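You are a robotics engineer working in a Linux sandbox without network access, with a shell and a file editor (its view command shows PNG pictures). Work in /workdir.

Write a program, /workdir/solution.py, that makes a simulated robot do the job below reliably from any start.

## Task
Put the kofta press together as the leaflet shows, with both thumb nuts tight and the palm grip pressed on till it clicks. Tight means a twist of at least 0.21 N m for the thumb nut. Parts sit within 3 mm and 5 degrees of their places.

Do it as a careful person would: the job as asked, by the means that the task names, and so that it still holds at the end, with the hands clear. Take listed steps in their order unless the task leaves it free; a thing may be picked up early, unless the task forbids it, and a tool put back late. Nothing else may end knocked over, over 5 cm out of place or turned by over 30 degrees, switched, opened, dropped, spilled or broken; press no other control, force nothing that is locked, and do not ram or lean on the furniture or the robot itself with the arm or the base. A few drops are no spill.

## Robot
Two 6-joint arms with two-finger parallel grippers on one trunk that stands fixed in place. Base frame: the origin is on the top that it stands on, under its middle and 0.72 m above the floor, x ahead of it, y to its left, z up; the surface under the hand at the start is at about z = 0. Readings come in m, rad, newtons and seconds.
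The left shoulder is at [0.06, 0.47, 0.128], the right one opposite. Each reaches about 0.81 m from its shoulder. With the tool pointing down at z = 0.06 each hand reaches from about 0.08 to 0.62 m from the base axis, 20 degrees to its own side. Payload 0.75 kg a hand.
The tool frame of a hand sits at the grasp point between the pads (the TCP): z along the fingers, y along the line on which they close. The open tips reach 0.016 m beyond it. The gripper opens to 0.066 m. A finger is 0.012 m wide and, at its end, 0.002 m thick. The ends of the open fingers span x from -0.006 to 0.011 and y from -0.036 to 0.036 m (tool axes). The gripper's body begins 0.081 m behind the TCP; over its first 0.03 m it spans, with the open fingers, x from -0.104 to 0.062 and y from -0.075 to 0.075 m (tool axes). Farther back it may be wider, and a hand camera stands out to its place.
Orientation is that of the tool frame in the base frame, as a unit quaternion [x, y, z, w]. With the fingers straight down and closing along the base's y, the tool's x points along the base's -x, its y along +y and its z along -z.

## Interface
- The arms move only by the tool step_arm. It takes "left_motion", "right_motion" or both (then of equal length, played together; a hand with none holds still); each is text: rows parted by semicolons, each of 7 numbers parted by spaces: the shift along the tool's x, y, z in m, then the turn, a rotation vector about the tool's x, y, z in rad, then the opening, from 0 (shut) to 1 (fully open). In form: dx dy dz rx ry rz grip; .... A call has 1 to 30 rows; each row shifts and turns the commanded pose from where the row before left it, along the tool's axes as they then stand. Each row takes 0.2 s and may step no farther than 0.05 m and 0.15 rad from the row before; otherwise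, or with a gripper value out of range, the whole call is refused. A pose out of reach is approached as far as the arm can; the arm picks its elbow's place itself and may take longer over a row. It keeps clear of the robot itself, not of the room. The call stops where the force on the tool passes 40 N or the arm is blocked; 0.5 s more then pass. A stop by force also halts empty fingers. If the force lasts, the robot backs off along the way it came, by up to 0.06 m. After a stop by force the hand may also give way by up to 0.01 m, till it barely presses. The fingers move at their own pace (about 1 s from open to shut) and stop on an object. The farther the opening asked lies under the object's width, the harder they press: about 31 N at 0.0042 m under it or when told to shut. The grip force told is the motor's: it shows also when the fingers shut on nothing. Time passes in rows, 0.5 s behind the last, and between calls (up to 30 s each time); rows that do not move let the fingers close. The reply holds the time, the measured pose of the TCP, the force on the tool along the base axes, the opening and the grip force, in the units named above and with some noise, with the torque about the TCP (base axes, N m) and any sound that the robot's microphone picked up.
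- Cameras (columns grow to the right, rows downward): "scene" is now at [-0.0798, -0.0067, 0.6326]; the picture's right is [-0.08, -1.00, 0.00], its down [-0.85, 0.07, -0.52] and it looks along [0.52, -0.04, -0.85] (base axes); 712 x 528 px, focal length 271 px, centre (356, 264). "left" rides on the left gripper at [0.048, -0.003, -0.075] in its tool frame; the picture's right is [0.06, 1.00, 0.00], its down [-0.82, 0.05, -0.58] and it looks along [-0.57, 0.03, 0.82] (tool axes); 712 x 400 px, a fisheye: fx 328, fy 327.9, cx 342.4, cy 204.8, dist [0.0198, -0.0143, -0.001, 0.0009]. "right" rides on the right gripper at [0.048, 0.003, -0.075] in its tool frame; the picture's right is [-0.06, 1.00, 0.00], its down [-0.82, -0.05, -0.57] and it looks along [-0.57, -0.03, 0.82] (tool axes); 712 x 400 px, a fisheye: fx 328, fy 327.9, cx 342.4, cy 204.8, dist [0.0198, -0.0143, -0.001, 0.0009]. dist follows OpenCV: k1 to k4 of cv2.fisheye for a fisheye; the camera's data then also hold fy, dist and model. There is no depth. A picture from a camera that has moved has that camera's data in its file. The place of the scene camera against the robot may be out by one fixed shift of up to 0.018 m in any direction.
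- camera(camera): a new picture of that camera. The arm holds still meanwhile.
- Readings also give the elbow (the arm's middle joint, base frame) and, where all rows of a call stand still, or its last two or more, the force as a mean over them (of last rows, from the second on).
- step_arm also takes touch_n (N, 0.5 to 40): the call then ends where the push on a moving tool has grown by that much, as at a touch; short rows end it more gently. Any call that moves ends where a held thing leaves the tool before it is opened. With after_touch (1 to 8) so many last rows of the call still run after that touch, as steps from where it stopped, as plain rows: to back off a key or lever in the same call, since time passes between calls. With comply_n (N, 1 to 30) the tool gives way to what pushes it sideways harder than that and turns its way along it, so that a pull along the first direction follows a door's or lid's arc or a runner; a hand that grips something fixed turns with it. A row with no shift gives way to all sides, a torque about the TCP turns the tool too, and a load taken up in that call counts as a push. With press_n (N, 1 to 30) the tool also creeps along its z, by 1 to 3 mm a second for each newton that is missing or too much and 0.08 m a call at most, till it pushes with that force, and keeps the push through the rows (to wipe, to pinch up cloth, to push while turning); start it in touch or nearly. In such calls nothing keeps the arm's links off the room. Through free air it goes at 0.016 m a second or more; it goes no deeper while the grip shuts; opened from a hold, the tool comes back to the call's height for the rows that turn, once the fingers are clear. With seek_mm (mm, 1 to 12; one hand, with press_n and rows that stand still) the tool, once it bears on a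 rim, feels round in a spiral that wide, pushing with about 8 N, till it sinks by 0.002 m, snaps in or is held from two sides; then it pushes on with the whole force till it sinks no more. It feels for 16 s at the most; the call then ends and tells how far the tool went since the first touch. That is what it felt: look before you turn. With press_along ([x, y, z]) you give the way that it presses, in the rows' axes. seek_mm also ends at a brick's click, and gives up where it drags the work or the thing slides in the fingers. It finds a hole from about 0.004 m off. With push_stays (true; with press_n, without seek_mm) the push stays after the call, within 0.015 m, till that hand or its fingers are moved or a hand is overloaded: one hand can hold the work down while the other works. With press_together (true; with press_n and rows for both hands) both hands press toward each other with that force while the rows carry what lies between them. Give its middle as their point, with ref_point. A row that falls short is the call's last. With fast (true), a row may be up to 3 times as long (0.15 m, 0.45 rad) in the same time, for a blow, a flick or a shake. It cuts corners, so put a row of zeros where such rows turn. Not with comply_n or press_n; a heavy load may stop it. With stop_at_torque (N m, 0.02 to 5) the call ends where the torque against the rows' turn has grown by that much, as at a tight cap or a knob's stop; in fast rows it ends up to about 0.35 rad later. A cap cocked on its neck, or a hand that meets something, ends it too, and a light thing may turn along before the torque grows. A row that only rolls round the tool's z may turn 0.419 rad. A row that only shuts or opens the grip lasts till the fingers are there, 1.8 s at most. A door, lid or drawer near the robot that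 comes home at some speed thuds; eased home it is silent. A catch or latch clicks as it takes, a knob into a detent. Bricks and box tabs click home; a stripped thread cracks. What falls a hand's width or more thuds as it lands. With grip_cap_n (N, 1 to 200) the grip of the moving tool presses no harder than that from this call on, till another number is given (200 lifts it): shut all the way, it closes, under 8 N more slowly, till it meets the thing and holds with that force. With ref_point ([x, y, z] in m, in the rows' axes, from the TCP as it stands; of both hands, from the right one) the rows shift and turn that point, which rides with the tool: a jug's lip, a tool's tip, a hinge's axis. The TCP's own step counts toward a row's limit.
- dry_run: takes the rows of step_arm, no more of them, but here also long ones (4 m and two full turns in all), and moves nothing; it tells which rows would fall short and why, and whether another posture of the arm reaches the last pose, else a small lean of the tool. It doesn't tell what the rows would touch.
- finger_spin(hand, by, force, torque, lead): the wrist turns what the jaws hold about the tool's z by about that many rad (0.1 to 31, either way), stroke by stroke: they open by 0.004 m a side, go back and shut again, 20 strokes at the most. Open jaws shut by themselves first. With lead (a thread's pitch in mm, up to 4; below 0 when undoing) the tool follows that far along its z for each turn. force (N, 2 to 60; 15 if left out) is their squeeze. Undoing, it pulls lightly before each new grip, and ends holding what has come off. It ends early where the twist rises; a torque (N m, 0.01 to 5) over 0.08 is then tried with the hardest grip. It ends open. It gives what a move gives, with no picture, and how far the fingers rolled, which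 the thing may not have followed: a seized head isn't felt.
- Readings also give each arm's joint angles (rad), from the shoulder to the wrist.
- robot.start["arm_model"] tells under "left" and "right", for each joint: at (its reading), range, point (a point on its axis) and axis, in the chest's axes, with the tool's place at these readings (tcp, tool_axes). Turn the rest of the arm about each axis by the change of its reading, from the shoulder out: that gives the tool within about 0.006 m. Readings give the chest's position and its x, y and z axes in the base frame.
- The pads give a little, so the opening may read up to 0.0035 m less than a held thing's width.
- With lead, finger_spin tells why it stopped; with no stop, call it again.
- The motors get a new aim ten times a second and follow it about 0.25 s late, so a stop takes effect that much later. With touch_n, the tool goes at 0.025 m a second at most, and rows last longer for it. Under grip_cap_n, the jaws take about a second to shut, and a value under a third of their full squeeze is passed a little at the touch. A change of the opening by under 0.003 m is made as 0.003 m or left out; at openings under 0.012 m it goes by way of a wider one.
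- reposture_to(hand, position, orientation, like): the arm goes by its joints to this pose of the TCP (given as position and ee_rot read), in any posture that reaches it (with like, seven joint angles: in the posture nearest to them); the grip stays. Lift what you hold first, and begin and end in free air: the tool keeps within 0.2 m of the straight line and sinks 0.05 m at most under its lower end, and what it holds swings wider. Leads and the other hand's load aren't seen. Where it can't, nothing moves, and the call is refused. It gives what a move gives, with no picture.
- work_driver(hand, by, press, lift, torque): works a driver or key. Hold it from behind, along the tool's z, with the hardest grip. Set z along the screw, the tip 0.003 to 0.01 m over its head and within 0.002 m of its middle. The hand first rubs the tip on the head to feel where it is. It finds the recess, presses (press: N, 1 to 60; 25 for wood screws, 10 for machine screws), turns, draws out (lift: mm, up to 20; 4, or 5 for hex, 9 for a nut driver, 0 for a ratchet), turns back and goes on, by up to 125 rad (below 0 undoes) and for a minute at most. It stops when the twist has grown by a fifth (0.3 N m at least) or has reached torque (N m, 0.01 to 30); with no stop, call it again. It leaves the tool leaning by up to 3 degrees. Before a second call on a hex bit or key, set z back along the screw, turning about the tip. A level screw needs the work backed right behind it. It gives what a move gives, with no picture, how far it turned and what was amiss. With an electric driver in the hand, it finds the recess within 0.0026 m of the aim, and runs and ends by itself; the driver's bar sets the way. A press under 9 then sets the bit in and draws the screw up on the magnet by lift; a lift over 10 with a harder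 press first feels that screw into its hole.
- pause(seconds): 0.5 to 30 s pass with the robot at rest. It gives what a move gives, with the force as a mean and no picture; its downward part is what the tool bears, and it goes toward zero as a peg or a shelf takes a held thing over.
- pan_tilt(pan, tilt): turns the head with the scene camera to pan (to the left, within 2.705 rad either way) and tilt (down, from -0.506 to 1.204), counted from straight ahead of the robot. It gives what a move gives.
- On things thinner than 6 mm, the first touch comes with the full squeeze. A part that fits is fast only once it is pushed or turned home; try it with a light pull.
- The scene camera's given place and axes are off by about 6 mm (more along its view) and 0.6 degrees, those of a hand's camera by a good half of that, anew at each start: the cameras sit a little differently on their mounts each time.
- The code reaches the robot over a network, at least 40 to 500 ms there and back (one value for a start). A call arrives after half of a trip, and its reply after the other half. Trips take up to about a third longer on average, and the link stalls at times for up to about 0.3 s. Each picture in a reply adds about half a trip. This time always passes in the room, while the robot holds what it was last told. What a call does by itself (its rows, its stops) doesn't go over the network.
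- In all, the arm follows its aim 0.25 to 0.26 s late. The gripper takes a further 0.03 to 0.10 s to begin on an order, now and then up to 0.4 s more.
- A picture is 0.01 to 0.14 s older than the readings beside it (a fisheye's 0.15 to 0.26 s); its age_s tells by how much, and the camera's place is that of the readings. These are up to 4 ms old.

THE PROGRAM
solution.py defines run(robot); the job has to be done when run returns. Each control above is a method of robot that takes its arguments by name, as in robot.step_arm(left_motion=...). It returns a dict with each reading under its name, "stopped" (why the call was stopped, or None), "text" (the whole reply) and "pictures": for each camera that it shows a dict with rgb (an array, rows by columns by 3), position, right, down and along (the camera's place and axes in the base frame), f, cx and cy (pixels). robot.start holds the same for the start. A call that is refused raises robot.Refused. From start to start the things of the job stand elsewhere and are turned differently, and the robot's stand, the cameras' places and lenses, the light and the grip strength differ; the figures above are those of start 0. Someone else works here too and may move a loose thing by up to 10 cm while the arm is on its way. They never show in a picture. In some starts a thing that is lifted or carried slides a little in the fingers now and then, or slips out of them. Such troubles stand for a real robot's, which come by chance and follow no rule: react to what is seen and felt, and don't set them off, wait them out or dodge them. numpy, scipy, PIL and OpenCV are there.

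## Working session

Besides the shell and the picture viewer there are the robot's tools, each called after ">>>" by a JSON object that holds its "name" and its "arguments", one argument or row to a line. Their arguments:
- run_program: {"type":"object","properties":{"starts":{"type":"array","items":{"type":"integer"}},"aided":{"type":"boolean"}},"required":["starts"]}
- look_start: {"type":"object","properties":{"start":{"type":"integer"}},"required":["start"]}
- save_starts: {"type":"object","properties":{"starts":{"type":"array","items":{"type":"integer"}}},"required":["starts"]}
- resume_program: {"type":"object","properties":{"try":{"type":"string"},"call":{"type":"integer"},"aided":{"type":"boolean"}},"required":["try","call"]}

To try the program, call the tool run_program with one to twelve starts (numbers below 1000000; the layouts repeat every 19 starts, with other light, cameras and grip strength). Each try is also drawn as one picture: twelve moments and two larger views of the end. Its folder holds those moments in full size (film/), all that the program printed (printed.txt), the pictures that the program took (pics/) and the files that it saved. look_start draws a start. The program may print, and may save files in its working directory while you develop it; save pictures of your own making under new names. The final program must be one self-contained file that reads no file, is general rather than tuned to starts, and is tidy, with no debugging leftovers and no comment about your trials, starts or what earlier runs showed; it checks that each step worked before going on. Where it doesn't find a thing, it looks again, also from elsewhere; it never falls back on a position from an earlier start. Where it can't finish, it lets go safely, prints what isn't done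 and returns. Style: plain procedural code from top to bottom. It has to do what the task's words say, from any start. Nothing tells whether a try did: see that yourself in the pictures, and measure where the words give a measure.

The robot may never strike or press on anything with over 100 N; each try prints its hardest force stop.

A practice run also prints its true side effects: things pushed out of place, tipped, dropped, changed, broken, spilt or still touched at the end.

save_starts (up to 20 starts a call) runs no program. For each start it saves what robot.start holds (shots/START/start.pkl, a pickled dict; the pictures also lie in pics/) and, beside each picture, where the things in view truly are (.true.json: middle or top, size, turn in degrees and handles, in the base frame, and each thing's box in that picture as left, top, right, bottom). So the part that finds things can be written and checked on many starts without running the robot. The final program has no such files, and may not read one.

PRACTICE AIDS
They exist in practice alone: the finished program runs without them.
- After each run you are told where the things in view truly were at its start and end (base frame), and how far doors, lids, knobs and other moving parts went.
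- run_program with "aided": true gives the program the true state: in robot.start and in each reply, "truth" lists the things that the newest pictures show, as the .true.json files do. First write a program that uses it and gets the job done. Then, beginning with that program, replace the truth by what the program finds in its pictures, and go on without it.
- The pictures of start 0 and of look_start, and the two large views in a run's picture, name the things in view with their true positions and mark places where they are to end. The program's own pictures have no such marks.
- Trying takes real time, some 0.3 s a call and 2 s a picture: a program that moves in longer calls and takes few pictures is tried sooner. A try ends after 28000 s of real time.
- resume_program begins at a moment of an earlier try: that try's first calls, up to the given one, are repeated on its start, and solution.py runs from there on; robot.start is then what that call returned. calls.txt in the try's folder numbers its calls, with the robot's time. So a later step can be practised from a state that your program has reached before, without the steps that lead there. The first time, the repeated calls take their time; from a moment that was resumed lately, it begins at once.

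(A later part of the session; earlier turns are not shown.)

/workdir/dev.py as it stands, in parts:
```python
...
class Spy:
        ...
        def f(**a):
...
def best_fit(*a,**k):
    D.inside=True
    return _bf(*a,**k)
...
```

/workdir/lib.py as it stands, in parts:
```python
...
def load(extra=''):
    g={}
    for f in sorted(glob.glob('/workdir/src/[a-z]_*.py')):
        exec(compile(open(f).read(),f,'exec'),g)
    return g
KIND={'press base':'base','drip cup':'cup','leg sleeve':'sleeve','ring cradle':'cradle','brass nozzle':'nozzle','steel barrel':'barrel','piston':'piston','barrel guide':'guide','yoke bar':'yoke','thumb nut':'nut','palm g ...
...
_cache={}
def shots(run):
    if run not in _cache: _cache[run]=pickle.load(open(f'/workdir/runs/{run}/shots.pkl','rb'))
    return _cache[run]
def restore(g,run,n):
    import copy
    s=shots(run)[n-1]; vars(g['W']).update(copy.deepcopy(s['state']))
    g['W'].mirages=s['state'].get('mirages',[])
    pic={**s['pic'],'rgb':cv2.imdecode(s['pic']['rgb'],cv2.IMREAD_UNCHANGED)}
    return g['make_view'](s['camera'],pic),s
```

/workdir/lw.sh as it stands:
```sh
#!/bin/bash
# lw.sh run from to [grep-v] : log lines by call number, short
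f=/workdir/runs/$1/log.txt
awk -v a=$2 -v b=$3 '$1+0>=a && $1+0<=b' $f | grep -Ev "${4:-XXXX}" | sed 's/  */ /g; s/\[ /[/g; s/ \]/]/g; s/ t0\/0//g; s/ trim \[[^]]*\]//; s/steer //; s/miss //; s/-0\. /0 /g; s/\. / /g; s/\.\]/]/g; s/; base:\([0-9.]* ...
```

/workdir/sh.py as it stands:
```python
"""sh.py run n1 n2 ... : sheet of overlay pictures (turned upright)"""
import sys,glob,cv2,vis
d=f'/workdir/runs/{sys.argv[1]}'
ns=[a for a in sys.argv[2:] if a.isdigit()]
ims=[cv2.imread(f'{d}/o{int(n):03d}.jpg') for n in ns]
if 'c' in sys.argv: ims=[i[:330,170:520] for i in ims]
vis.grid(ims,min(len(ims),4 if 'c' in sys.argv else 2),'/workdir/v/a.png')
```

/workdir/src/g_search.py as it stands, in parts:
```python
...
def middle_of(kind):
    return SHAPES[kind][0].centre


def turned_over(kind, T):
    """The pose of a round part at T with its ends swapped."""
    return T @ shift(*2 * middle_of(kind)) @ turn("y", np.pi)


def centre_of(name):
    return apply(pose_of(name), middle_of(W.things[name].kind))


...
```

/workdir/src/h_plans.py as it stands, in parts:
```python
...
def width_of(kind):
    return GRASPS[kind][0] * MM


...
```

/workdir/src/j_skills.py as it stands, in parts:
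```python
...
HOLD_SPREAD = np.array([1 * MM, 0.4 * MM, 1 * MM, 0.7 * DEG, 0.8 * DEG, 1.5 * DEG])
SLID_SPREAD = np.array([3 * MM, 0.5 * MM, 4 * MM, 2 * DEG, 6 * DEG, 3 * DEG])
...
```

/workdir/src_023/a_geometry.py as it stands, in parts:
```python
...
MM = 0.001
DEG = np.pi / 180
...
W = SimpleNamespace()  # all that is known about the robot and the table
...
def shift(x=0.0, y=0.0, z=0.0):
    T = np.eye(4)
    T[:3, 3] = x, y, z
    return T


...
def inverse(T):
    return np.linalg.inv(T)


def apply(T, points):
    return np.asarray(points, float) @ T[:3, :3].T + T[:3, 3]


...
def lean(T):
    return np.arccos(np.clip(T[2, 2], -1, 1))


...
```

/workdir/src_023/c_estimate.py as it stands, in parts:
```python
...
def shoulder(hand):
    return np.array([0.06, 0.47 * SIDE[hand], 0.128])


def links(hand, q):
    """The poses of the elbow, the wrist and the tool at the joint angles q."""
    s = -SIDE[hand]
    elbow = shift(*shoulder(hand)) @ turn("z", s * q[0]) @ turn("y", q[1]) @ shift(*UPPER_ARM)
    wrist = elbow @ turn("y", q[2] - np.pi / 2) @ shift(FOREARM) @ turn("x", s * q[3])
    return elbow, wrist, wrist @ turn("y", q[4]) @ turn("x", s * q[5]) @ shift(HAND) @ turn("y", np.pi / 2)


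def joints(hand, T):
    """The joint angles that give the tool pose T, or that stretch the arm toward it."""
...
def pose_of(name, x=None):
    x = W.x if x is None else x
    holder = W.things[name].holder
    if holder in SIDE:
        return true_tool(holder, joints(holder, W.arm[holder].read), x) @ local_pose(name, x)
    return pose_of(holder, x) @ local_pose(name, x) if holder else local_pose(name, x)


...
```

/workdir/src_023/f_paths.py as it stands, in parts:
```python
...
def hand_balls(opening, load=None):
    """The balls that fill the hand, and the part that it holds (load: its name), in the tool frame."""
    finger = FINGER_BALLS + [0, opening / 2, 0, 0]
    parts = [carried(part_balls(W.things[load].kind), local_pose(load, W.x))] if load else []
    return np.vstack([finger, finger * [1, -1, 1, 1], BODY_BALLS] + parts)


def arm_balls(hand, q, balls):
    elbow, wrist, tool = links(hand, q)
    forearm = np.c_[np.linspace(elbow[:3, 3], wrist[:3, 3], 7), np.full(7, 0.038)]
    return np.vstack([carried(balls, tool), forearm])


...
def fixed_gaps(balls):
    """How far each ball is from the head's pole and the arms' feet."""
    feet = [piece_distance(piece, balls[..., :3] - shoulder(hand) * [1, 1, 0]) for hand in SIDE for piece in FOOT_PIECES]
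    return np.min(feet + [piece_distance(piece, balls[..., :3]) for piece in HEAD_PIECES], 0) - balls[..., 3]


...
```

```bash
cd /workdir && python - <<'E'
import pickle,numpy as np
s=pickle.load(open('shots/12/start.pkl','rb'))
for j in s['arm_model']['left']['joints'] if isinstance(s['arm_model']['left'],dict) else s['arm_model']['left']: print(j['range'],end=' ')
E
echo; grep -n "^UPPER_ARM\|^FOREARM\|^HAND" src/*.py; grep -h "PICK cup" runs/0*_start12/log.txt runs/0*_start31/log.txt | cut -c1-120; grep -h -B3 -A1 "out of reach\.\|out of reach;\|>>.*out of reach" runs/024_start4[409]/log.txt runs/024_start52/log.txt | grep -v TROUBLE | cut -c1-330 | head -40
```

```text
src/c_estimate.py:3:UPPER_ARM = np.array([0.05955, 0.0, 0.3])
src/c_estimate.py:4:FOREARM, HAND, FULL_OPENING = 0.3, 0.2, 0.0661
  57  PICK cup left tilt 56 q=[ 0.6  1.1  0.8  0.5  0.4 -0.6] cpu 24 real 234
  57  PICK cup left tilt 56 q=[ 0.6  1.1  0.8  0.5  0.4 -0.6] cpu 26 real 224
 355  pic 82 left base:0.94 e[-6 -5 0] t0/0; nozzle:0.81 e[-2 -7 0] t0/0;
 355  PICK nozzle right tilt 40 q=[ 1.3  0.8  1.2 -0.7  0.9 -1.8] cpu 137 real 1166
 357   travel left [270. 560. 340.] tilt 10 miss [ 1.2 -1.5  2.4]
 359   >> step_arm ['right hand out of reach, approached as far as the arm can: row 17 (row 17: joint 3 at its end (1 is at the shoulder); short by 0.011 m and 0.035 rad)']
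--
 599  pic 132 left base:0.76 e[-6 -5 0] t0/0; yoke:0.00 e[-13 -6 16] t0/0; yoke:0.77 e[-4 -6 0] t0/0;
 599  PICK yoke right tilt 0 q=[ 1.1  0.9  0.9 -0.   1.4  0.5] cpu 213 real 1930
 601   travel left [270. 560. 340.] tilt 10 miss [ 6.3 -2.   7.2]
 603   >> step_arm ['right hand out of reach, approached as far as the arm can: row 8 (row 8: the arm is stretched; short by 0.012 m and 0.017 rad)']
--
 691  pic 152 left base:0.75 e[-6 -5 0] t0/0; nut 2:0.00 e[-2 -5 0] t0/0; nut 2:0.79 e[-2 -5 0] t0/0; nut 2:0.79 e[-2 -5 0] t0/0;
 691  PICK nut 2 right tilt 20 q=[ 1.2  0.7  1.2 -0.1  0.9  0.2] cpu 248 real 2243
 693   travel left [270. 560. 340.] tilt 10 miss [ 7.1 -1.9  8.6]
 695   >> step_arm ['right hand out of reach, approached as far as the arm can: row 15 (row 15: the arm is stretched; short by 0.022 m and 0.035 rad)']
--
 945    steer z=46.5 miss [ 0.3 -0.1  1.3 -0.7  0.3 -0.2] trim [ -4 -17   5  15   7 -22] F [ 1 -1  4]
 946    pic 180 left grip:0.76 e[-14 -3  0] t48/51;
 947    steer z=42.6 miss [ 0.8  0.3 -0.7  0.4 -0.1  0. ] trim [ -6 -14   5  15   8 -23] F [-2 -3  0]
 948    >> step_arm ["left hand out of reach, approached as far as the arm can: row 2 (row 2: the arm would meet the robot's body; short by 0.005 m and 0.017 rad)"]
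--
 963    steer z=46.5 miss [-0.1 -0.7  0.6 -0.5  0.2 -0.3] trim [-14 -12  -3  11   2 -20] F [-1  0  3]
 964    pic 184 left grip:0.75 e[-14 -3  0] t48/51;
 965    steer z=42.6 miss [-1.5 -0.  -0.3 -0.1  0.  -0.3] trim [-10 -12  -3  11   1 -18] F [-1  0  2]
 966    >> step_arm ["left hand out of reach, approached as far as the arm can: row 1 (row 1: the arm would meet the robot's body; short by 0.004 m and 0.0 rad)"]
--
 981    steer z=46.6 miss [ 0.5  0.4  1.2 -0.3 -0.1 -0.2] trim [ 5 -9 -7  2  5  3] F [-1  0  2]
 982    pic 188 left grip:0.77 e[-14 -3  0] t48/51;
 983    steer z=42.7 miss [ 0.9  0.7 -0.7  0.1 -0.2 -0. ] trim [ 5 -8 -6  0  5  3] F [0 0 1]
 984    >> step_arm ["left hand out of reach, approached as far as the arm can: row 2 (row 2: the arm would meet the robot's body; short by 0.004 m and 0.0 rad)"]
--
1000    steer z=46.6 miss [-1.5 -1.3  1.9 -0.5 -0.  -0. ] trim [ -1 -11  -6   4  11  -4] F [-1  0  3]
1001    pic 192 left grip:0.76 e[-14 -2  0] t48/51;
1002    steer z=42.7 miss [-0.3 -0.1  0.4 -0.6 -0.1  0.1] trim [  2 -15  -5   2  10   1] F [0 0 2]
1003    >> step_arm ["left hand out of reach, approached as far as the arm can: row 1 (row 1: the arm would meet the robot's body; short by 0.005 m and 0.0 rad)"]
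--
1018    steer z=46.5 miss [ 0.3 -1.1  1.1 -0.5  0.  -0.3] trim [ -3 -15  -2  -3   7  -3] F [1 0 2]
1019    pic 196 left grip:0.74 e[-14 -2  0] t48/51;
1020    steer z=42.5 miss [-0.1 -0.6  0.6 -0.3  0.5 -0.1] trim [ -6 -18  -2  -1   5  -8] F [0 0 3]
1021    >> step_arm ["left hand out of reach, approached as far as the arm can: row 1 (row 1: the arm would meet the robot's body; short by 0.005 m and 0.0 rad)"]
--Traceback (most recent call last):
  File "<stdin>", line 3, in <module>
KeyError: 'joints'
```

```bash
cd /workdir && sed -n '/^def true_tool/,$p' src/c_estimate.py; python - <<'E'
import pickle,numpy as np
s=pickle.load(open('shots/12/start.pkl','rb'))
m=s['arm_model']['left']
print({k:(v if k in('range','at') else '') for k,v in m.items()} if isinstance(m,dict) else m)
E
grep -n "reachable(" src/*.py | cut -c1-140
```

```text
def true_tool(hand, q, x):
    """Where the tool truly is while the motors read q: offsets in the joints, sag, and a local wobble."""
    e = x[W.slot[hand]]
    elbow, wrist, tool = links(hand, q)
    outward = elbow[:3, 1][[1, 0]] * [1, -1]
    levers = [(tool[:2, 3] - point[:2]) @ outward / 0.4 for point in (shoulder(hand), elbow[:3, 3])]
    droop = np.cross(tool[:3, 2], -UP)
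    sag = np.r_[0, levers, droop @ wrist[:3, 0], droop @ wrist[:3, 1], 0] * np.r_[0, e[9:], 0]
    wobble = x[W.slot[hand + " wobble"]]
    return moved(links(hand, q + e[:6] + sag)[2], e[6:9] + wobble[:3], wobble[3:])


def tool_pose(hand):
    return true_tool(hand, joints(hand, W.arm[hand].read), W.x)


def as_read(hand, T):
    """The pose that the motors have to read for the tool to be truly at T."""
    guess = T
    for _ in range(4):
        q = joints(hand, guess)
        true = true_tool(hand, q, W.x)
        guess = moved(links(hand, q)[2], T[:3, 3] - true[:3, 3], rotation_between(true, T))
    return guess


def put(name, T, spread, holder=None, pivot=0.0):
    """Notes that a thing is at T: in the base frame, in a hand, or on another thing.

    Its spread counts at the height pivot on its axis.
    """
    W.things[name] = SimpleNamespace(kind=name.split()[0], anchor=T, holder=holder)
    new_unknown(name, np.zeros(6))
    lever = np.eye(6)
    lever[:3, 3:] = np.cross(np.eye(3), -pivot * T[:3, 2]).T
    W.P[np.ix_(W.slot[name], W.slot[name])] = lever @ np.diag(np.square(spread)) @ lever.T


def spread_of(across, height, tip, spin):
    """A spread of poses, from millimetres and degrees."""
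    return np.array([across * MM, across * MM, height * MM, tip * DEG, tip * DEG, spin * DEG])


def local_pose(name, x):
    error = x[W.slot[name]]
    return moved(W.things[name].anchor, error[:3], error[3:6])


def pose_of(name, x=None):
    x = W.x if x is None else x
    holder = W.things[name].holder
    if holder in SIDE:
        return true_tool(holder, joints(holder, W.arm[holder].read), x) @ local_pose(name, x)
    return pose_of(holder, x) @ local_pose(name, x) if holder else local_pose(name, x)


def unknowns_of(name):
    """The names of all errors that bear on the pose of a thing, a hand or a camera."""
    if name in SIDE:
        return [name, name + " wobble", name + " mount"]
    holder = W.things[name].holder if name in W.things else None
    return [name] + (unknowns_of(holder) if holder else [])


{'at': [0.53529, -0.16546, 0.0, 1.69576, 0.00175, 1.62403, 0.5311], 'range': [[-3.05433, 3.05433], [-1.81514, 1.22173], [0.0, 0.0], [0.03491, 3.10669], [-3.05433, 3.05433], [-1.8326, 2.19911], [-3.05433, 3.05433]], 'point': '', 'axis': '', 'slides': '', 'tcp': '', 'tool_axes': ''}
src/f_paths.py:19:def reachable(hand, T, slack=0.0):
src/f_paths.py:173:        q, eye = reachable(hand, T), (T @ nominal_mount(hand))[:3, 3]
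src/h_plans.py:44:        qs = list(itertools.takewhile(lambda q: q is not None, (reachable(hand, T, slack) for T in poses)))
src/j_skills.py:78:        if reachable(hand, moved(start, UP * up), 0.12) is not None:
src/k_drag.py:37:            qs = [reachable(hand, T) for T in (tools[0] @ shift(z=-HOVER), *tools, tools[-1] @ shift(z=-HOVER))]
```

```bash
cd /workdir && grep -n "PICK grip\|TEST DROP at\|TROUBLE the grip" runs/024_start44/log.txt | cut -c1-130; ./lw.sh 024_start44 936 950 | head -24; python sh.py 024_start44 178 180
```

```text
69:  61  PICK grip left tilt 0 q=[ 1.1  0.6  1.4 -0.   1.2  0.3] cpu 42 real 259
84:  75   TROUBLE the grip has left the fingers
85:  75  TROUBLE the grip has left the fingers
114: 100   TEST DROP at [0.5 0.3 0.1]
393: 360   TEST DROP at [0.4 0.4 0.2]
571: 523   TEST DROP at [ 0.4 -0.1  0.1]
740: 679   TEST DROP at [0.3 0.1 0.3]
1008: 941   PICK grip left tilt 50 q=[ 2.  -0.4  2.7 -0.2  1.   0.6] cpu 264 real 3193
1029: 959   PICK grip left tilt 50 q=[ 2.  -0.3  2.7 -0.2  1.   0.7] cpu 269 real 3241
1050: 977   PICK grip left tilt 50 q=[ 2.  -0.3  2.7 -0.2  1.   0.7] cpu 274 real 3288
1072: 996   PICK grip left tilt 50 q=[ 2.  -0.3  2.7 -0.2  1.   0.7] cpu 279 real 3334
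1093:1014   PICK grip left tilt 50 q=[ 2.  -0.4  2.7 -0.2  1.   0.6] cpu 284 real 3378
1114:1032   PICK grip left tilt 50 q=[ 2.  -0.3  2.7 -0.2  1.   0.7] cpu 289 real 3424
 937 grip 42 -> 41.9 0.0N
 938 z=227.0 [0.3 -0.3 -0.5 0 0 0] F [-6 6 -4]
 938 tight nut 2 (0.395, np.float64(0.22092592592592591))
 938 CLICK_GRIP 
 938 ASSEMBLE grip
 938 LOCATE grip
 940 travel left [45.3 441.7 244.1] tilt 0 [4.1 0.9 1.3]
 941 pic 178 left grip:0.81 e[-14 -2 0] t48/51; grip:0.81 e[-14 -2 0] t48/51;
 941 PICK grip left tilt 50 q=[2 -0.4 2.7 -0.2 1 0.6] cpu 264 real 3193
 942 travel left [13 327.4 63.1] tilt 11 [-0.8 3.1 1.2]
 943 pic 179 left base:0.95 e[-8 3 0]; grip:0.73 e[-14 -3 0] t48/51;
 944 z=53.3 [-1.9 0.1 1.4 -0.5 0.5 -0.5] F [0 0 2]
 945 z=46.5 [0.3 -0.1 1.3 -0.7 0.3 -0.2] F [1 -1 4]
 946 pic 180 left grip:0.76 e[-14 -3 0] t48/51;
 947 z=42.6 [0.8 0.3 -0.7 0.4 -0.1 0] F [-2 -3 0]
 948 >> step_arm ["left hand out of reach, approached as far as the arm can: row 2 (row 2: the arm would meet the robot's body; short by 0.005 m and 0
 948 TROUBLE the left arm was stopped: out of reach
 948 TROUBLE the left arm was stopped: out of reach
 948 TROUBLE the left arm was stopped: out of reach
 948 RECOVER 
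 950 z=77.1 [-0.6 -4.8 2 -0.5 0.2 0.2] F [0 0 -3]
```

View /workdir/v/a.png

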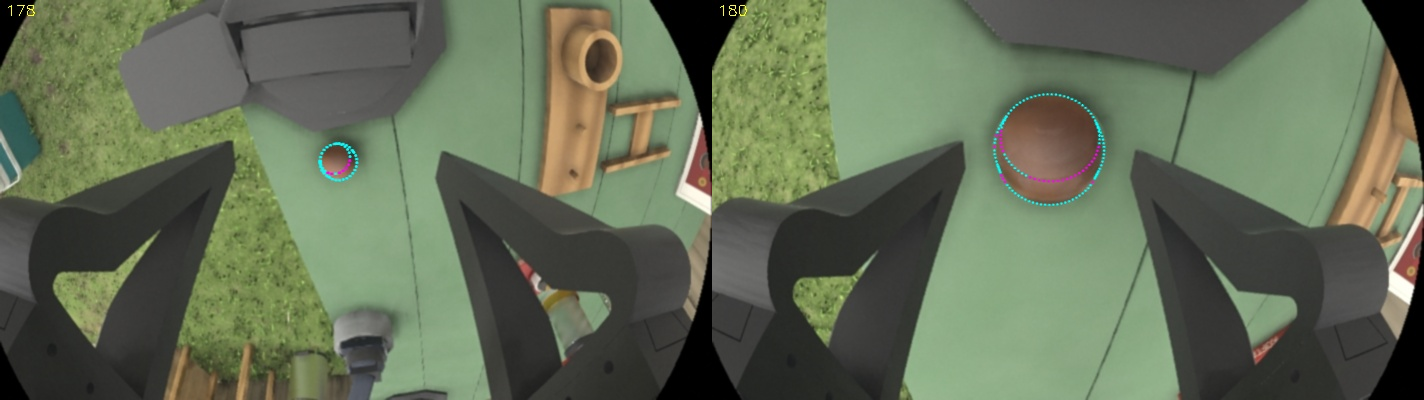

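```bash
cd /workdir && cat > t40.py <<'E'
import sys,time,numpy as np
from lib import *
g=load(); W=g['W']; globals().update({k:v for k,v in g.items() if k[0]!='_'})
np.set_printoptions(precision=3,suppress=True,linewidth=200)
v,s=restore(g,'024_start44',180)
T=W.arm['left'].read
for more in (0,0.004,0.008):
    M=T@shift(z=more); q=joints('left',M); b=arm_balls('left',q,hand_balls(0.054)); f=fixed_gaps(b); i=f.argmin()
    print(M[:3,3],q,f.min(),apply(inverse(M),b[i,:3]),b[i])
e,w,t=links('left',q); up=np.linspace(shoulder('left'),e[:3,3],12)
d=np.linalg.norm(b[:-7,None,:3]-up[None],axis=-1)-b[:-7,3:]; print(d.min(),np.unravel_index(d.argmin(),d.shape))
print(T[:3,:3])
E
python t40.py; grep -h "robot's body" runs/0[12]*/log.txt | cut -c1-150 | wc -l;  grep -l "robot's body" runs/0[12]*/log.txt
```

```text
[0.034 0.335 0.045] [ 1.967 -0.421  2.658 -0.161  1.076  0.583] 0.006867123066767584 [ 0.048 -0.    -0.078] [0.014 0.375 0.125 0.019]
[0.035 0.335 0.042] [ 1.963 -0.411  2.667 -0.163  1.057  0.584] 0.006182382052363756 [ 0.048 -0.    -0.078] [0.015 0.375 0.121 0.019]
[0.036 0.335 0.038] [ 1.96  -0.4    2.677 -0.166  1.037  0.585] 0.005500317164725172 [ 0.048 -0.    -0.078] [0.015 0.375 0.118 0.019]
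0.08602479676230029 (np.int64(50), np.int64(0))
[[-0.106  0.975  0.193]
 [ 0.991  0.089  0.097]
 [ 0.077  0.202 -0.976]]
6
runs/024_start44/log.txt
```

```bash
cd /workdir && ./lw.sh 024_start49 630 800 "steer|travel|grip [0-9]|roll |twist" 170 | head -70
```

```text
 630 pic 135 right base:0.80 e[-4 6 0]; nut:0.90 e[-3 5 0]; nut:0.90 e[-3 5 0];
 630 PICK nut right tilt 0 q=[0.8 0.7 1.2 0 1.2 0] cpu 205 real 1973
 632 pic 136 right base:0.66 e[-4 6 0]; nut:0.90 e[-3 4 0];
 635 pic 137 right base:0.70 e[-4 6 0]; nut:0.90 e[-3 4 0];
 641 pic 138 right nut:0.86 e[-3 5 0] L[-0.1 0 0.2 0.1 -0.7 0]; base:0.71
 641 SET_DOWN right
 642 TEST DROP at [0.2 -0.1 0.2]
 642 >> step_arm ['heard: thud']
 642 TROUBLE the right arm was stopped on its way: TEST DROP
 642 TROUBLE the right arm was stopped on its way: TEST DROP
 642 RECOVER 
 647 LOCATE_BASE 
 649 pic 139 right base:0.82 e[-4 6 0]; nut:none;
 649 REVIEW_TABLE 
 652 pic 140 scene base:0.89 e[-3 6 0]; nut:0.70 e[-2 6 1] t90/90;
 652 ASSEMBLE nut
 652 LOCATE nut
 654 pic 141 right base:0.76 e[-3 6 0]; nut:0.00 e[-2 6 1] t90/90; nut:0.75 e[-3 5 1] t90/90; nut:0.76 e[-3 5 1] t90/90;
 654 PICK nut right tilt 50 q=[0.3 0.8 1.2 0.1 1.9 2.8] cpu 215 real 2049
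 657 pic 142 right base:0.81 e[-3 6 0]; nut:0.76 e[-2 5 1] t90/90;
 660 pic 143 right base:0.88 e[-3 6 0]; nut:0.70 e[-2 5 1] t90/90;
 666 pic 144 right nut:0.80 e[-1 5 1] t90/91 L[0 -0.2 -0.1 0.1 0.7 0.5]; base:0.85
 666 SET_DOWN right
 669 pic 145 right nut:0.91 e[-3 5 2] t1/1 L[0.2 -0.1 -0.2 0.1 0.2 0.5]; base:0.74
 672 pic 146 right nut:0.90 e[-3 6 1] t0/1 L[0.2 0 -0.2 0.1 0.3 0.3]; base:0.79
 674 pic 147 right nut:0.90 e[-2 6 2] t0/1 L[0.2 -0.1 -0.2 0.1 0.3 0.4]; base:0.74
 674 LOWER right
 682 pic 148 right nut:0.84 e[-2 5 2] L[-0.1 -0.1 -0.6 0 0.3 0]; base:0.79
 682 LET_GO right
 685 pic 149 right base:0.76 e[-3 5 0]; nut:0.86 e[-3 5 1] t1/0 L[0.3 0.3 0.6 0.5 0.3 0];
 686 ASSEMBLE nut 2
 686 LOCATE nut 2
 688 pic 150 right base:0.85 e[-3 5 0]; nut 2:0.89 e[-3 4 0]; nut 2:0.87 e[-3 4 0];
 688 PICK nut 2 right tilt 30 q=[0.5 0.8 1.2 0.3 1.7 -2.6] cpu 226 real 2159
 690 pic 151 right base:0.81 e[-3 5 0]; nut 2:0.97 e[-3 4 0];
 693 pic 152 right nut 2:0.97 e[-3 4 0];
 699 pic 153 right nut 2:0.98 e[-3 5 0] t1/0 L[0 -0.1 0 0.1 -0.3 -0.2];
 699 SET_DOWN right
 700 TEST DROP at [0.3 0 0.3]
 700 >> step_arm ['heard: thud']
 700 TROUBLE the right arm was stopped on its way: TEST DROP
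 700 TROUBLE the right arm was stopped on its way: TEST DROP
 700 RECOVER 
 705 LOCATE_BASE 
 707 pic 154 right base:0.82 e[-2 6 0]; nut 2:none;
 707 REVIEW_TABLE 
 710 pic 155 scene base:0.88 e[-2 6 0]; nut 2:0.86 e[-4 8 0] t0/180;
 710 ASSEMBLE nut 2
 710 LOCATE nut 2
 713 pic 156 right base:0.78 e[-2 6 0]; nut 2:0.87 e[-4 4 0] t0/180; nut 2:0.85 e[-4 4 0] t0/180;
 713 PICK nut 2 left tilt 20 q=[1 0.8 1 0.1 1 -0.4] cpu 233 real 2234
 718 pic 157 left base:0.68 e[-7 4 0]; nut 2:0.72 e[-3 7 0] t0/180;
 721 pic 158 left base:0.59 e[-7 3 0]; nut 2:0.73 e[-3 7 0] t0/180;
 727 pic 159 left nut 2:0.70 e[-3 6 -2] t1/179 L[0 0.1 0.7 -0.1 0.3 0.1]; base:0.66
 727 SET_DOWN left
 729 pic 160 left nut 2:0.77 e[-4 6 -3] t1/180 L[-0.1 0.1 1 -0.1 0.3 0.2]; base:0.79
 732 pic 161 left nut 2:0.72 e[-5 5 -4] t0/180 L[-0.1 0.1 0.9 -0.1 0.3 0.1]; base:0.83
 734 pic 162 left nut 2:0.76 e[-6 5 -3] t0/179 L[0 0.1 0.8 -0.1 0.3 0.1]; base:0.84
 734 LOWER left
 741 pic 163 left nut 2:0.55 e[-5 4 -5] t1/175 L[-0.1 0.1 1.8 0 1.5 0]; base:0.81
 741 LET_GO left
 744 pic 164 left base:0.80 e[-5 5 0]; nut 2:0.78 e[-5 5 -3] t0/179 L[-0.2 0.1 -11.8 0.3 -0.1 0];
 745 RUN_DOWN nut
 750 pic 165 right base:0.90 e[-4 6 0]; nut:0.88 e[-4 5 1] L[0.3 -1.1 0 0 0 0];
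 753 pic 166 right base:0.92 e[-4 6 0]; nut:0.90 e[-4 5 1] L[0.1 -1.1 -0.3 0 0 0];
 761 pic 167 right base:0.84 e[-4 6 0]; nut:0.89 e[-4 5 1] L[-0.3 -0.2 0.8 0.1 0 0];
 767 pic 168 right base:0.80 e[-3 6 0]; nut:0.93 e[-4 5 1] L[-0.2 -0.3 0.1 0 0 0];
 773 pic 169 right base:0.84 e[-3 6 0]; nut:0.92 e[-4 5 1] L[-0.3 -0.1 -0.1 0 -0.1 0];
 779 pic 170 right base:0.84 e[-3 6 0]; nut:0.93 e[-3 5 0] L[0.2 -0.5 -0.7 0 0.1 0];
 785 pic 171 right base:0.84 e[-3 6 0]; nut:0.91 e[-3 5 0] L[-0.1 -0.5 0 0.1 0 0];
```

```bash
cd /workdir && grep -n '"nut"' -A2 src/b_shapes.py | head; cat crop.py; python sh.py 024_start49 156 159 150 153
```

```text
54:    "nut": [lathe([(8, 0), (8, 4), (15.15, 4), (15.15, 14), (4, 14), (4, 1.6), (5.6, 0)], soft=(5, 6), telling=(1, 4, 5, 6))],
55-    "grip": [lathe([(10.1, 0), (18.6, 9), (18.8, 17.7), (15.9, 25.3), (11, 26.6), (0, 27), (0, 11), (3.6, 11), (3.6, 0)],
56-                   soft=(1, 2, 4, 7), telling=(3, 8))],
"""crop.py out.png scale size RUN:pic:name ... : crops round a thing, raw and with its model"""
import sys,numpy as np
from lib import *
g=load(); W=g['W']; globals().update({k:v for k,v in g.items() if k[0]!='_'})
out,sc,size=sys.argv[1],float(sys.argv[2]),int(sys.argv[3]); tiles=[]
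for a in sys.argv[4:]:
    run,n,name=a.split(':'); v,s=restore(g,run,int(n))
    t=[t for t in s['truth'] if KIND[t['name']]==name.split()[0]]
    c=centre_of(name) if name in W.things else np.array(t[0]['centre'])
    p=project(v,apply(inverse(eye_pose(v,W.x)),c)); im=cv2.imdecode(s['pic']['rgb'],1)[:,:,::-1]
    d=np.linalg.norm(c-eye_pose(v,W.x)[:3,3]); w=int(size*v.focal[0]/d/1000)
    tile=cv2.resize(cv2.getRectSubPix(np.ascontiguousarray(im),(w,w),tuple(map(float,p))),(int(sc),int(sc)),interpolation=cv2.INTER_CUBIC)
    cv2.putText(tile,a[-14:],(2,12),0,0.4,(0,255,255)); tiles.append(tile)
k=min(len(tiles),5); tiles+=[0*tiles[0]]*(-len(tiles)%k)
cv2.imwrite(out,np.vstack([np.hstack(tiles[i:i+k]) for i in range(0,len(tiles),k)]))
```

View /workdir/v/a.png

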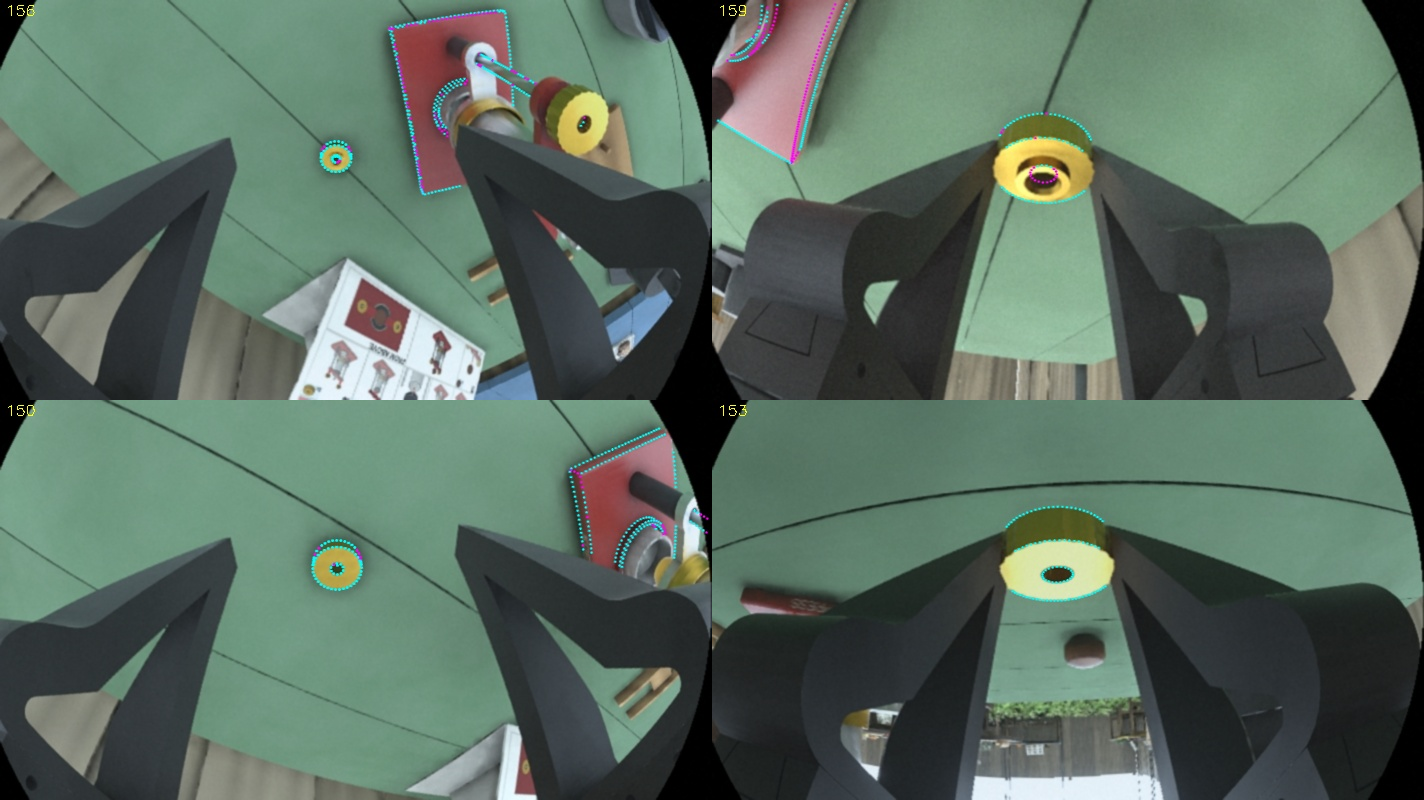

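```bash
cd /workdir && cat > t41.py <<'E'
"""in-hand check of which end is up"""
import sys,glob,re,os,numpy as np,collections
from lib import *
import lib
g=load(); W=g['W']; globals().update({k:v for k,v in g.items() if k[0]!='_'})
out=[]
for d in sorted(glob.glob('runs/02[234]_start*'))[int(sys.argv[1])::2]:
    run=os.path.basename(d); lib._cache.clear(); prev=None
    for s in shots(run):
        cam=s['camera']; held=s['state']['arm'][cam].held if cam!='scene' else None
        first=held and held!=prev; prev=held
        if not first or held.split()[0] not in ('cup','guide','nut','grip'): continue
        v,s=restore(g,run,s['n']); arm=W.arm[cam]; kind=held.split()[0]
        ts=[t for t in s['truth'] if KIND[t['name']]==kind]
        if not ts or abs(arm.opening-width_of(kind))>6*MM: continue
        t=min(ts,key=lambda t:np.linalg.norm(centre_of(held)-t['centre'])); le=lean(pose_of(held))/DEG
        a=best_fit(v,held,[(0,(arm.seat,sp,cam,arm.pads)) for sp in (HOLD_SPREAD,SLID_SPREAD)],0.3,1.0)
        b=best_fit(v,held,[(0,(turned_over(kind,arm.seat),sp,cam,2*middle_of(kind)[2]-arm.pads)) for sp in (HOLD_SPREAD,SLID_SPREAD)],0.3,1.0)
        out.append((kind,run[:3]+'_'+run[9:],s['n'],round(le),t['tilt'],round(a,2),round(b,2)))
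pickle.dump(out,open(f'runs/ends{sys.argv[1]}.pkl','wb'))
E
export OMP_NUM_THREADS=1; (python t41.py 0 & python t41.py 1; wait); python - <<'E'
import pickle,numpy as np
o=pickle.load(open('runs/ends0.pkl','rb'))+pickle.load(open('runs/ends1.pkl','rb'))
for k in ('cup','guide','nut','grip'):
    r=[x for x in o if x[0]==k]; up=[x for x in r if x[3]<30 and x[4]<30]
    print(k,len(up),'upright: b-a',np.percentile([x[6]-x[5] for x in up],[0,50,90,100]).round(2),'a min',min(x[5] for x in up))
    print('  ',[(x[1],x[2],x[3],x[4],float(x[5]),float(x[6])) for x in r if x not in up])
E
```

```text
cup 46 upright: b-a [-0.12  0.06  0.08  0.12] a min 0.8
   []
guide 39 upright: b-a [-0.42 -0.33 -0.26 -0.23] a min 0.69
   [('023_40', 130, 1, 180, 0.68, 0.75), ('024_39', 121, 180, 180, 0.58, 0.82), ('024_39', 129, 90, 90, 0.86, 0.64), ('024_53', 124, 180, 180, 0.7, 0.6), ('024_53', 132, 90, 90, 0.93, 0.54)]
nut 70 upright: b-a [-0.62 -0.5  -0.35 -0.29] a min 0.74
   [('023_45', 192, 180, 180, 0.84, 0.65), ('023_47', 142, 90, 90, 0.7, 0.45), ('024_49', 144, 91, 91, 0.8, 0.44), ('024_49', 159, 1, 179, 0.7, 0.85), ('022_9', 134, 89, 89, 0.97, 0.41), ('022_9', 142, 90, 90, 0.9, 0.79), ('023_39', 147, 179, 179, 0.86, 0.52), ('023_41', 137, 91, 91, 0.85, 0.57), ('024_44', 151, 179, 179, 0.76, 0.54), ('024_56', 190, 180, 180, 0.77, 0.53)]
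grip 27 upright: b-a [-0.43 -0.33 -0.24 -0.21] a min 0.7
   [('022_1', 221, 38, 0, 0.69, 0.52), ('024_55', 166, 49, 52, 0.68, 0.51), ('024_55', 173, 47, 179, 0.53, 0.42), ('024_55', 196, 48, 179, 0.61, 0.47), ('024_55', 222, 16, 179, 0.46, 0.58), ('024_55', 234, 48, 180, 0.62, 0.62), ('024_55', 243, 48, 51, 0.69, 0.45), ('023_39', 197, 48, 50, 0.85, 0.44), ('024_54', 209, 57, 55, 0.9, 0.57)]
```

```bash
cd /workdir && grep -n "grip:\|PICK grip\|TROUBLE\|LET_GO" runs/024_start55/log.txt | awk -F: '$1>860' | sed 's/^[0-9]*: *//; s/  */ /g; s/base:[^;]*;//; s/L\[[^]]*\]//g' | uniq | cut -c1-110 | head -48; python crop.py v/a.png 280 70 024_start55:163:grip 024_start55:165:grip 024_start55:166:grip 024_start55:169:grip 024_start55:170:grip 024_start55:171:grip 024_start55:172:grip 024_start55:173:grip 024_start55:196:grip 024_start55:234:grip
```

```text
953 pic 163 right grip:0.00 e[ 6 18 -3] t0/51; grip:0.61 e[ 2 -1 -3] t0/51; grip:0.00 e[ 2 -1 -3] t0/51; grip:
953 PICK grip right tilt 40 q=[-0. 0.2 2. 0.2 0.9 1.5] cpu 221 real 3903
955 pic 164 right grip:0.70 e[1 0 0] t48/51;
958 pic 165 right grip:0.56 e[1 0 0] t48/51;
964 pic 166 right grip:0.68 e[0 0 0] t52/52 ;
965 TROUBLE the right arm was stopped on its way: TEST DROP
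974 pic 167 left  grip:none;
977 pic 168 scene  grip:0.82 e[-3 -1 0] t0/180;
979 pic 169 right  grip:0.00 e[-3 -1 0] t0/180; grip:0.00 e[-3 -1 0] t0/180; grip:0.51 e[-1 -2 0] t0/180; grip
981 pic 170 right grip:0.00 e[-1 -2 0] t0/180; grip:0.58 e[ 0 -2 0] t0/180; grip:0.00 e[ 0 -2 0] t0/180; grip:
981 PICK grip right tilt 50 q=[0.4 0.7 1.2 0. 1.3 0.3] cpu 233 real 3981
983 pic 171 right grip:0.69 e[ 0 -2 3] t48/180;
986 pic 172 right grip:0.63 e[ 0 -2 3] t48/180;
992 pic 173 right grip:0.53 e[ 0 -2 3] t47/179 ;
995 pic 174 right grip:0.69 e[-1 -2 2] t10/134 ; 
998 pic 175 right grip:0.66 e[-1 -1 2] t1/144 ; 
1002 pic 176 right grip:0.64 e[ 0 -1 2] t0/144 ; 
1014 pic 177 right grip:0.80 e[-1 -5 9] t7/152 ; 
1016 pic 178 right grip:0.72 e[-2 -7 9] t1/147 ; 
1018 pic 179 right grip:0.73 e[-1 -7 9] t1/147 ; 
1020 pic 180 right grip:0.72 e[-2 -7 8] t0/147 ; 
1030 pic 181 right grip:0.64 e[-1 -7 10] t1/155 ; 
1040 pic 182 right grip:0.61 e[-2 -7 9] t1/160 ; 
1050 pic 183 right grip:0.63 e[-2 -7 10] t0/165 ; 
1060 pic 184 right grip:0.68 e[-2 -7 8] t1/172 ; 
1071 pic 185 right grip:0.74 e[-1 -6 9] t0/175 ; 
1071 TROUBLE the grip doesn't go in
1075 pic 186 right grip:0.70 e[-2 -5 9] t0/175 ; 
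1077 pic 187 right grip:0.70 e[-1 -6 8] t0/175 ; 
1080 pic 188 right grip:0.68 e[-3 -2 10] t48/137 ;
1083 pic 189 right grip:0.65 e[-3 -1 10] t49/136 ;
1092 pic 190 right grip:0.77 e[-1 -2 3] t49/146 ;
1092 LET_GO right
1095 pic 191 right grip:0.53 e[-14 -3 3] t47/180;
1102 pic 193 right  grip:0.00 e[-14 -3 3] t47/180; grip:0.69 e[-14 -4 3] t48/180; grip:0.00 e[-14 -4 3] t48/18
1102 PICK grip right tilt 40 q=[ 0.5 0.6 1.3 -0.1 1.1 1.2] cpu 261 real 4682
1104 pic 194 right grip:0.59 e[-13 -3 3] t48/180;
1107 pic 195 right grip:0.57 e[-13 -3 3] t48/180;
1113 pic 196 right grip:0.61 e[-13 -3 1] t48/179 ;
1116 pic 197 right grip:0.60 e[-11 -1 1] t2/132 ; 
1119 pic 198 right grip:0.57 e[-10 -2 1] t1/134 ; 
1122 pic 199 right grip:0.52 e[-10 -2 1] t0/134 ; 
1133 pic 200 right grip:0.65 e[-10 -1 2] t0/146 ; 
1144 pic 201 right grip:0.63 e[-10 -2 2] t0/147 ; 
1155 pic 202 right grip:0.70 e[-11 -2 1] t1/154 ; 
1157 pic 203 right grip:0.67 e[-10 -2 1] t1/155 ; 
1159 pic 204 right grip:0.67 e[-10 -2 1] t1/155 ; 
1161 pic 205 right grip:0.65 e[-10 -2 1] t1/155 ; 
```

View /workdir/v/a.png

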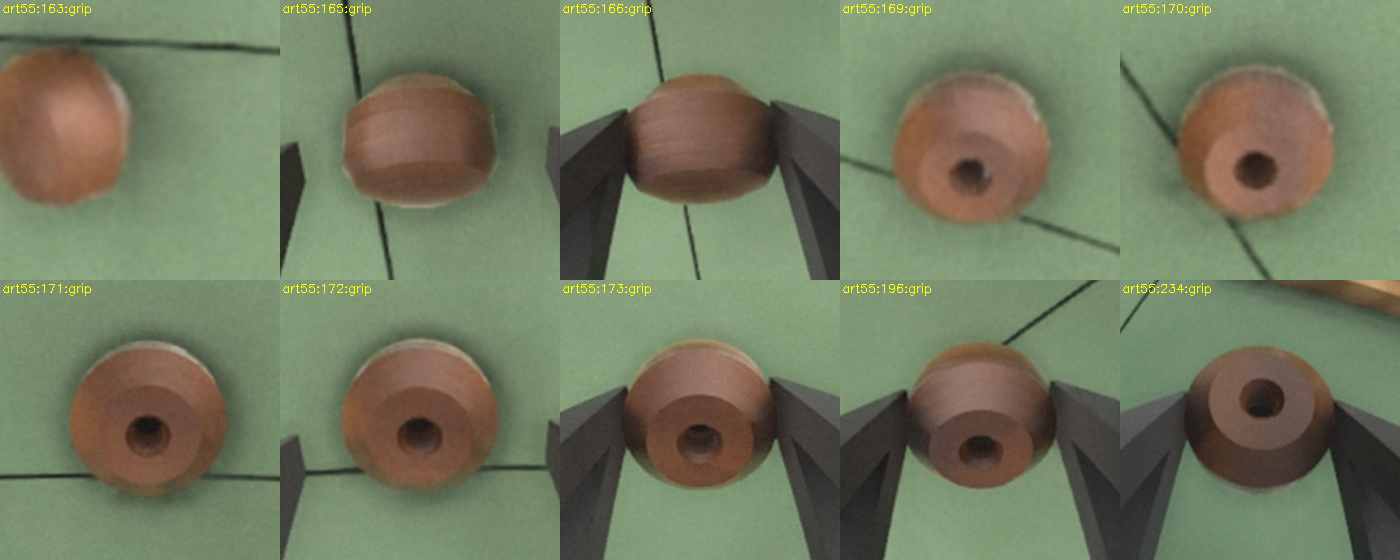

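```bash
cd /workdir && sed -n '/^def lathe/,/^def block/p' src/b_shapes.py; sed -n '/^def thing_edges/,/^def fit_thing/p' src/d_vision.py
```

```text
def lathe(profile, x=0.0, soft=(), telling=(), sides=1.0):
    """A turned piece: (radius, height) corners, up the outside and down the inside.

    The corners numbered in soft show in a picture only where they are part of the outline; those in telling count
    extra, for they tell which way up the piece is. sides is the worth of the straight outlines, low on polished steel.
    """
    profile = np.array(profile, float) * MM
    low, high = profile[:, 1].min(), profile[:, 1].max()
    return SimpleNamespace(profile=profile, centre=np.array([x * MM, 0, (low + high) / 2]), edge=ANY, sides=sides,
                           half=np.array([profile[:, 0].max()] * 2 + [(high - low) / 2]), soft=soft, telling=telling)


def tube(outer, inner, low, high, **more):
    return lathe([(outer, low), (outer, high), (inner, high), (inner, low)], **more)


def block(length, width, low, high, x=0.0, edge=ANY, ends=True):
def thing_edges(view, kind, T, others=()):
    """The edges of a thing at T that the camera sees, as piece_edges gives them."""
    E = eye_pose(view, W.x)
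    eye = apply(inverse(T), E[:3, 3])
    parts = [piece_edges(piece, eye, min(4 * MM, 4 * np.linalg.norm(eye - piece.centre) / view.focal[0]))
             for piece in SHAPES[kind]]
    edges = [np.concatenate(column) for column in zip(*parts)]
    seen = look_up(view.free, project(view, apply(inverse(E) @ T, edges[0]))) > 0
    for piece in SHAPES[kind]:
        seen[seen] = ~piece_hides(piece, eye, edges[0][seen])
    seen[seen] = ~hidden(E[:3, 3], apply(T, edges[0][seen]), others)
    return [column[seen] for column in edges]


def project_edges(view, M, edges):
    """Pixels, outward normals and pixel shifts per shift and turn, of the edges of a thing at M before the camera."""
    points = apply(M, edges[0])
    pixels = project(view, points)
    slope = np.stack([project(view, points + 1e-6 * axis) - pixels for axis in np.eye(3)], -1) / 1e-6
    tangent, outward = (np.einsum("nij,nj->ni", slope, edges[i] @ M[:3, :3].T) for i in (1, 2))
    normals = unit(tangent[:, ::-1] * [1, -1])
    normals[(normals * outward).sum(1) < 0] *= -1
    return pixels, normals, np.concatenate([slope, np.cross((points - M[:3, 3])[:, None], slope)], -1)


def edge_strength(gx, gy, normal, colour):
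    """How much the colour changes across a line rather than along it: in the given way, or in any."""
    across, along = gx * normal[..., :1] + gy * normal[..., 1:], gy * normal[..., :1] - gx * normal[..., 1:]
    plain = np.sqrt((across ** 2).sum(-1)) - np.sqrt((along ** 2).sum(-1))
    return np.where(colour.any(-1), (across * colour).sum(-1) - np.abs((along * colour).sum(-1)), plain).clip(0)


def saturate(strength):
    return strength ** 2 / (strength ** 2 + 16)


def match_edges(view, pixels, normals, colours, reach):
    """For each edge point the way along its normal to the likeliest edge in the picture, and a weight."""
    steps = np.arange(-2.5 * np.max(reach) - 1, 2.5 * np.max(reach) + 1.1, 0.5)
    spots = (pixels[:, None] + steps[:, None] * normals[:, None]).astype(np.float32)
    gx, gy = (cv2.remap(layer, spots, None, cv2.INTER_CUBIC) for layer in view.slopes)
    strength = edge_strength(gx, gy, normals[:, None], colours[:, None])
    before, here, after = strength[:, :-2], strength[:, 1:-1], strength[:, 2:]
    offset = steps[1:-1] + 0.25 * (after - before) / np.maximum(2 * here - before - after, 1e-6)
    weight = saturate(here) * (here > before) * (here >= after)
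    nearness = np.exp(-0.5 * (steps[1:-1] / np.reshape(reach, (-1, 1))) ** 2)
    best = np.arange(len(pixels)), (weight * here ** 0.3 * nearness).argmax(1)
    return np.where(weight[best] > 0, offset[best], 0), weight[best]


def coarse_search(view, M, edges, spread):
    """The shift and turn of M, within the covariance spread, that lays the most edges on those of the picture."""
    edges = [column[::1 + len(column) // 160] for column in edges]
    pixels, normals, slope = project_edges(view, M, edges)
    values, vectors = np.linalg.eigh(spread)
    root = vectors * np.sqrt(values.clip(0))
    _, effect, modes = np.linalg.svd(np.einsum("ni,nij->nj", normals, slope) @ root, full_matrices=False)
    effect, modes = effect[:3] / np.sqrt(len(pixels)), modes[:3] @ root.T
    step = max(1.0, effect[0] / 6)
    grid = np.array(list(itertools.product(*(
        np.arange(-int(3.5 * e / step), int(3.5 * e / step) + 1) * step / max(e, 1e-9) for e in effect))))
    grid = grid[(grid ** 2).sum(1) < 13]
    bins = np.rint(np.arctan2(normals[:, 1], normals[:, 0]) / (np.pi / 8)) % np.where(edges[4].any(1), 16, 8)
    keys, groups = np.unique(np.c_[bins, edges[4]], axis=0, return_inverse=True)
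    score = np.zeros(len(grid))
    for k, key in enumerate(keys):
        chosen = groups.ravel() == k
        spots = pixels[chosen, None] + np.einsum("nij,gj->ngi", slope[chosen], grid @ modes)
        low = (spots.min((0, 1)).astype(int) - 6).clip(0, np.array(view.lit.shape[::-1]) - 2)
        high = np.maximum(spots.max((0, 1)).astype(int) + 7, low + 2)
        gx, gy = (layer[low[1]:high[1], low[0]:high[0]] for layer in view.slopes)
        normal = np.array([np.cos(key[0] * np.pi / 8), np.sin(key[0] * np.pi / 8)])
        layer = saturate(0.6 * edge_strength(gx, gy, normal, key[1:]))
        score += edges[5][chosen] @ look_up(cv2.dilate(layer, np.ones((2 * int(step / 1.5) + 1,) * 2)), spots - low)
    return grid[np.argmax(score / edges[5].sum() - 0.008 * (grid ** 2).sum(1))] @ modes, step


def linearise(relative, x, index):
    """A pose that depends on the unknowns, and how it shifts and turns with them."""
    M, slope = relative(x), np.zeros((6, len(x)))
    for i in index:
        nudged = x.copy()
        nudged[i] += 1e-6
        N = relative(nudged)
        spin = N[:3, :3] @ M[:3, :3].T
        slope[:, i] = np.r_[N[:3, 3] - M[:3, 3], spin[2, 1], spin[0, 2], spin[1, 0]] / 1e-6
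    return M, slope


def fit(view, unknowns, relative, find_edges, need):
    """Sharpens the estimate by laying edges on the picture, if the share need of them is found there.

    relative(x) is the pose before the camera of what has the edges. Returns the share found, None if out of sight.
    """
    index, prior, edges = index_of(unknowns), W.x, find_edges()
    if len(edges[0]) < 20:
        return None
    M, G = linearise(relative, prior, index)
    spread = G @ W.P @ G.T + 1e-14 * np.eye(6)
    jump, step = coarse_search(view, M, edges, spread)
    W.x, share = prior + W.P @ G.T @ np.linalg.solve(spread, jump), 0.0
    left = np.zeros((6, 6))
    for least in ([3 * step, 2 * step, 1.5 + step / 2] if step > 1.2 else []) + [2.5, 1.8, 1.2]:
        M, G = linearise(relative, W.x, index)
        edges = find_edges()
        if len(edges[0]) < 20:
            share = 0.0
            break
        pixels, normals, slope = project_edges(view, M, edges)
        J = np.c_[np.einsum("ni,nij->nj", normals, slope), edges[3]]  # the last unknown swells the outline
        reach = np.sqrt(least ** 2 + (4 * (J[:, :6] @ left * J[:, :6]).sum(1)).clip(0, 16))
        offset, weight = match_edges(view, pixels, normals, edges[4], reach)
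        start, miss = G @ (W.x - prior), offset
        for _ in range(3):
            trust = edges[5] * weight / (1 + (miss / (0.6 * reach)) ** 2) ** 2 / max(1, edges[5].sum() / 30) / 0.5 ** 2
            H, b = J.T @ (J * trust[:, None]), J.T @ (trust * offset)
            swell = H[6] / (H[6, 6] + 1 / 0.3 ** 2)
            swelling = b[6] / (H[6, 6] + 1 / 0.3 ** 2)
            H, b = (H - np.outer(H[6], swell))[:6, :6], (b - swell * b[6])[:6]
            gain = W.P @ G.T @ inverse(np.eye(6) + H @ G @ W.P @ G.T)
            W.x = prior + gain @ (b + H @ start)
            change = G @ (W.x - prior) - start
            miss = offset - J @ np.r_[change, swelling - swell[:6] @ change]
        left = spread - G @ gain @ H @ spread
        share = np.average(weight * (np.abs(miss) < 1.3), weights=edges[5])
    if share < need:
        W.x = prior
    else:
        W.P = W.P - gain @ H @ G @ W.P
        W.P = (W.P + W.P.T) / 2
    return share


def fit_thing(view, name, need=0.45):
```

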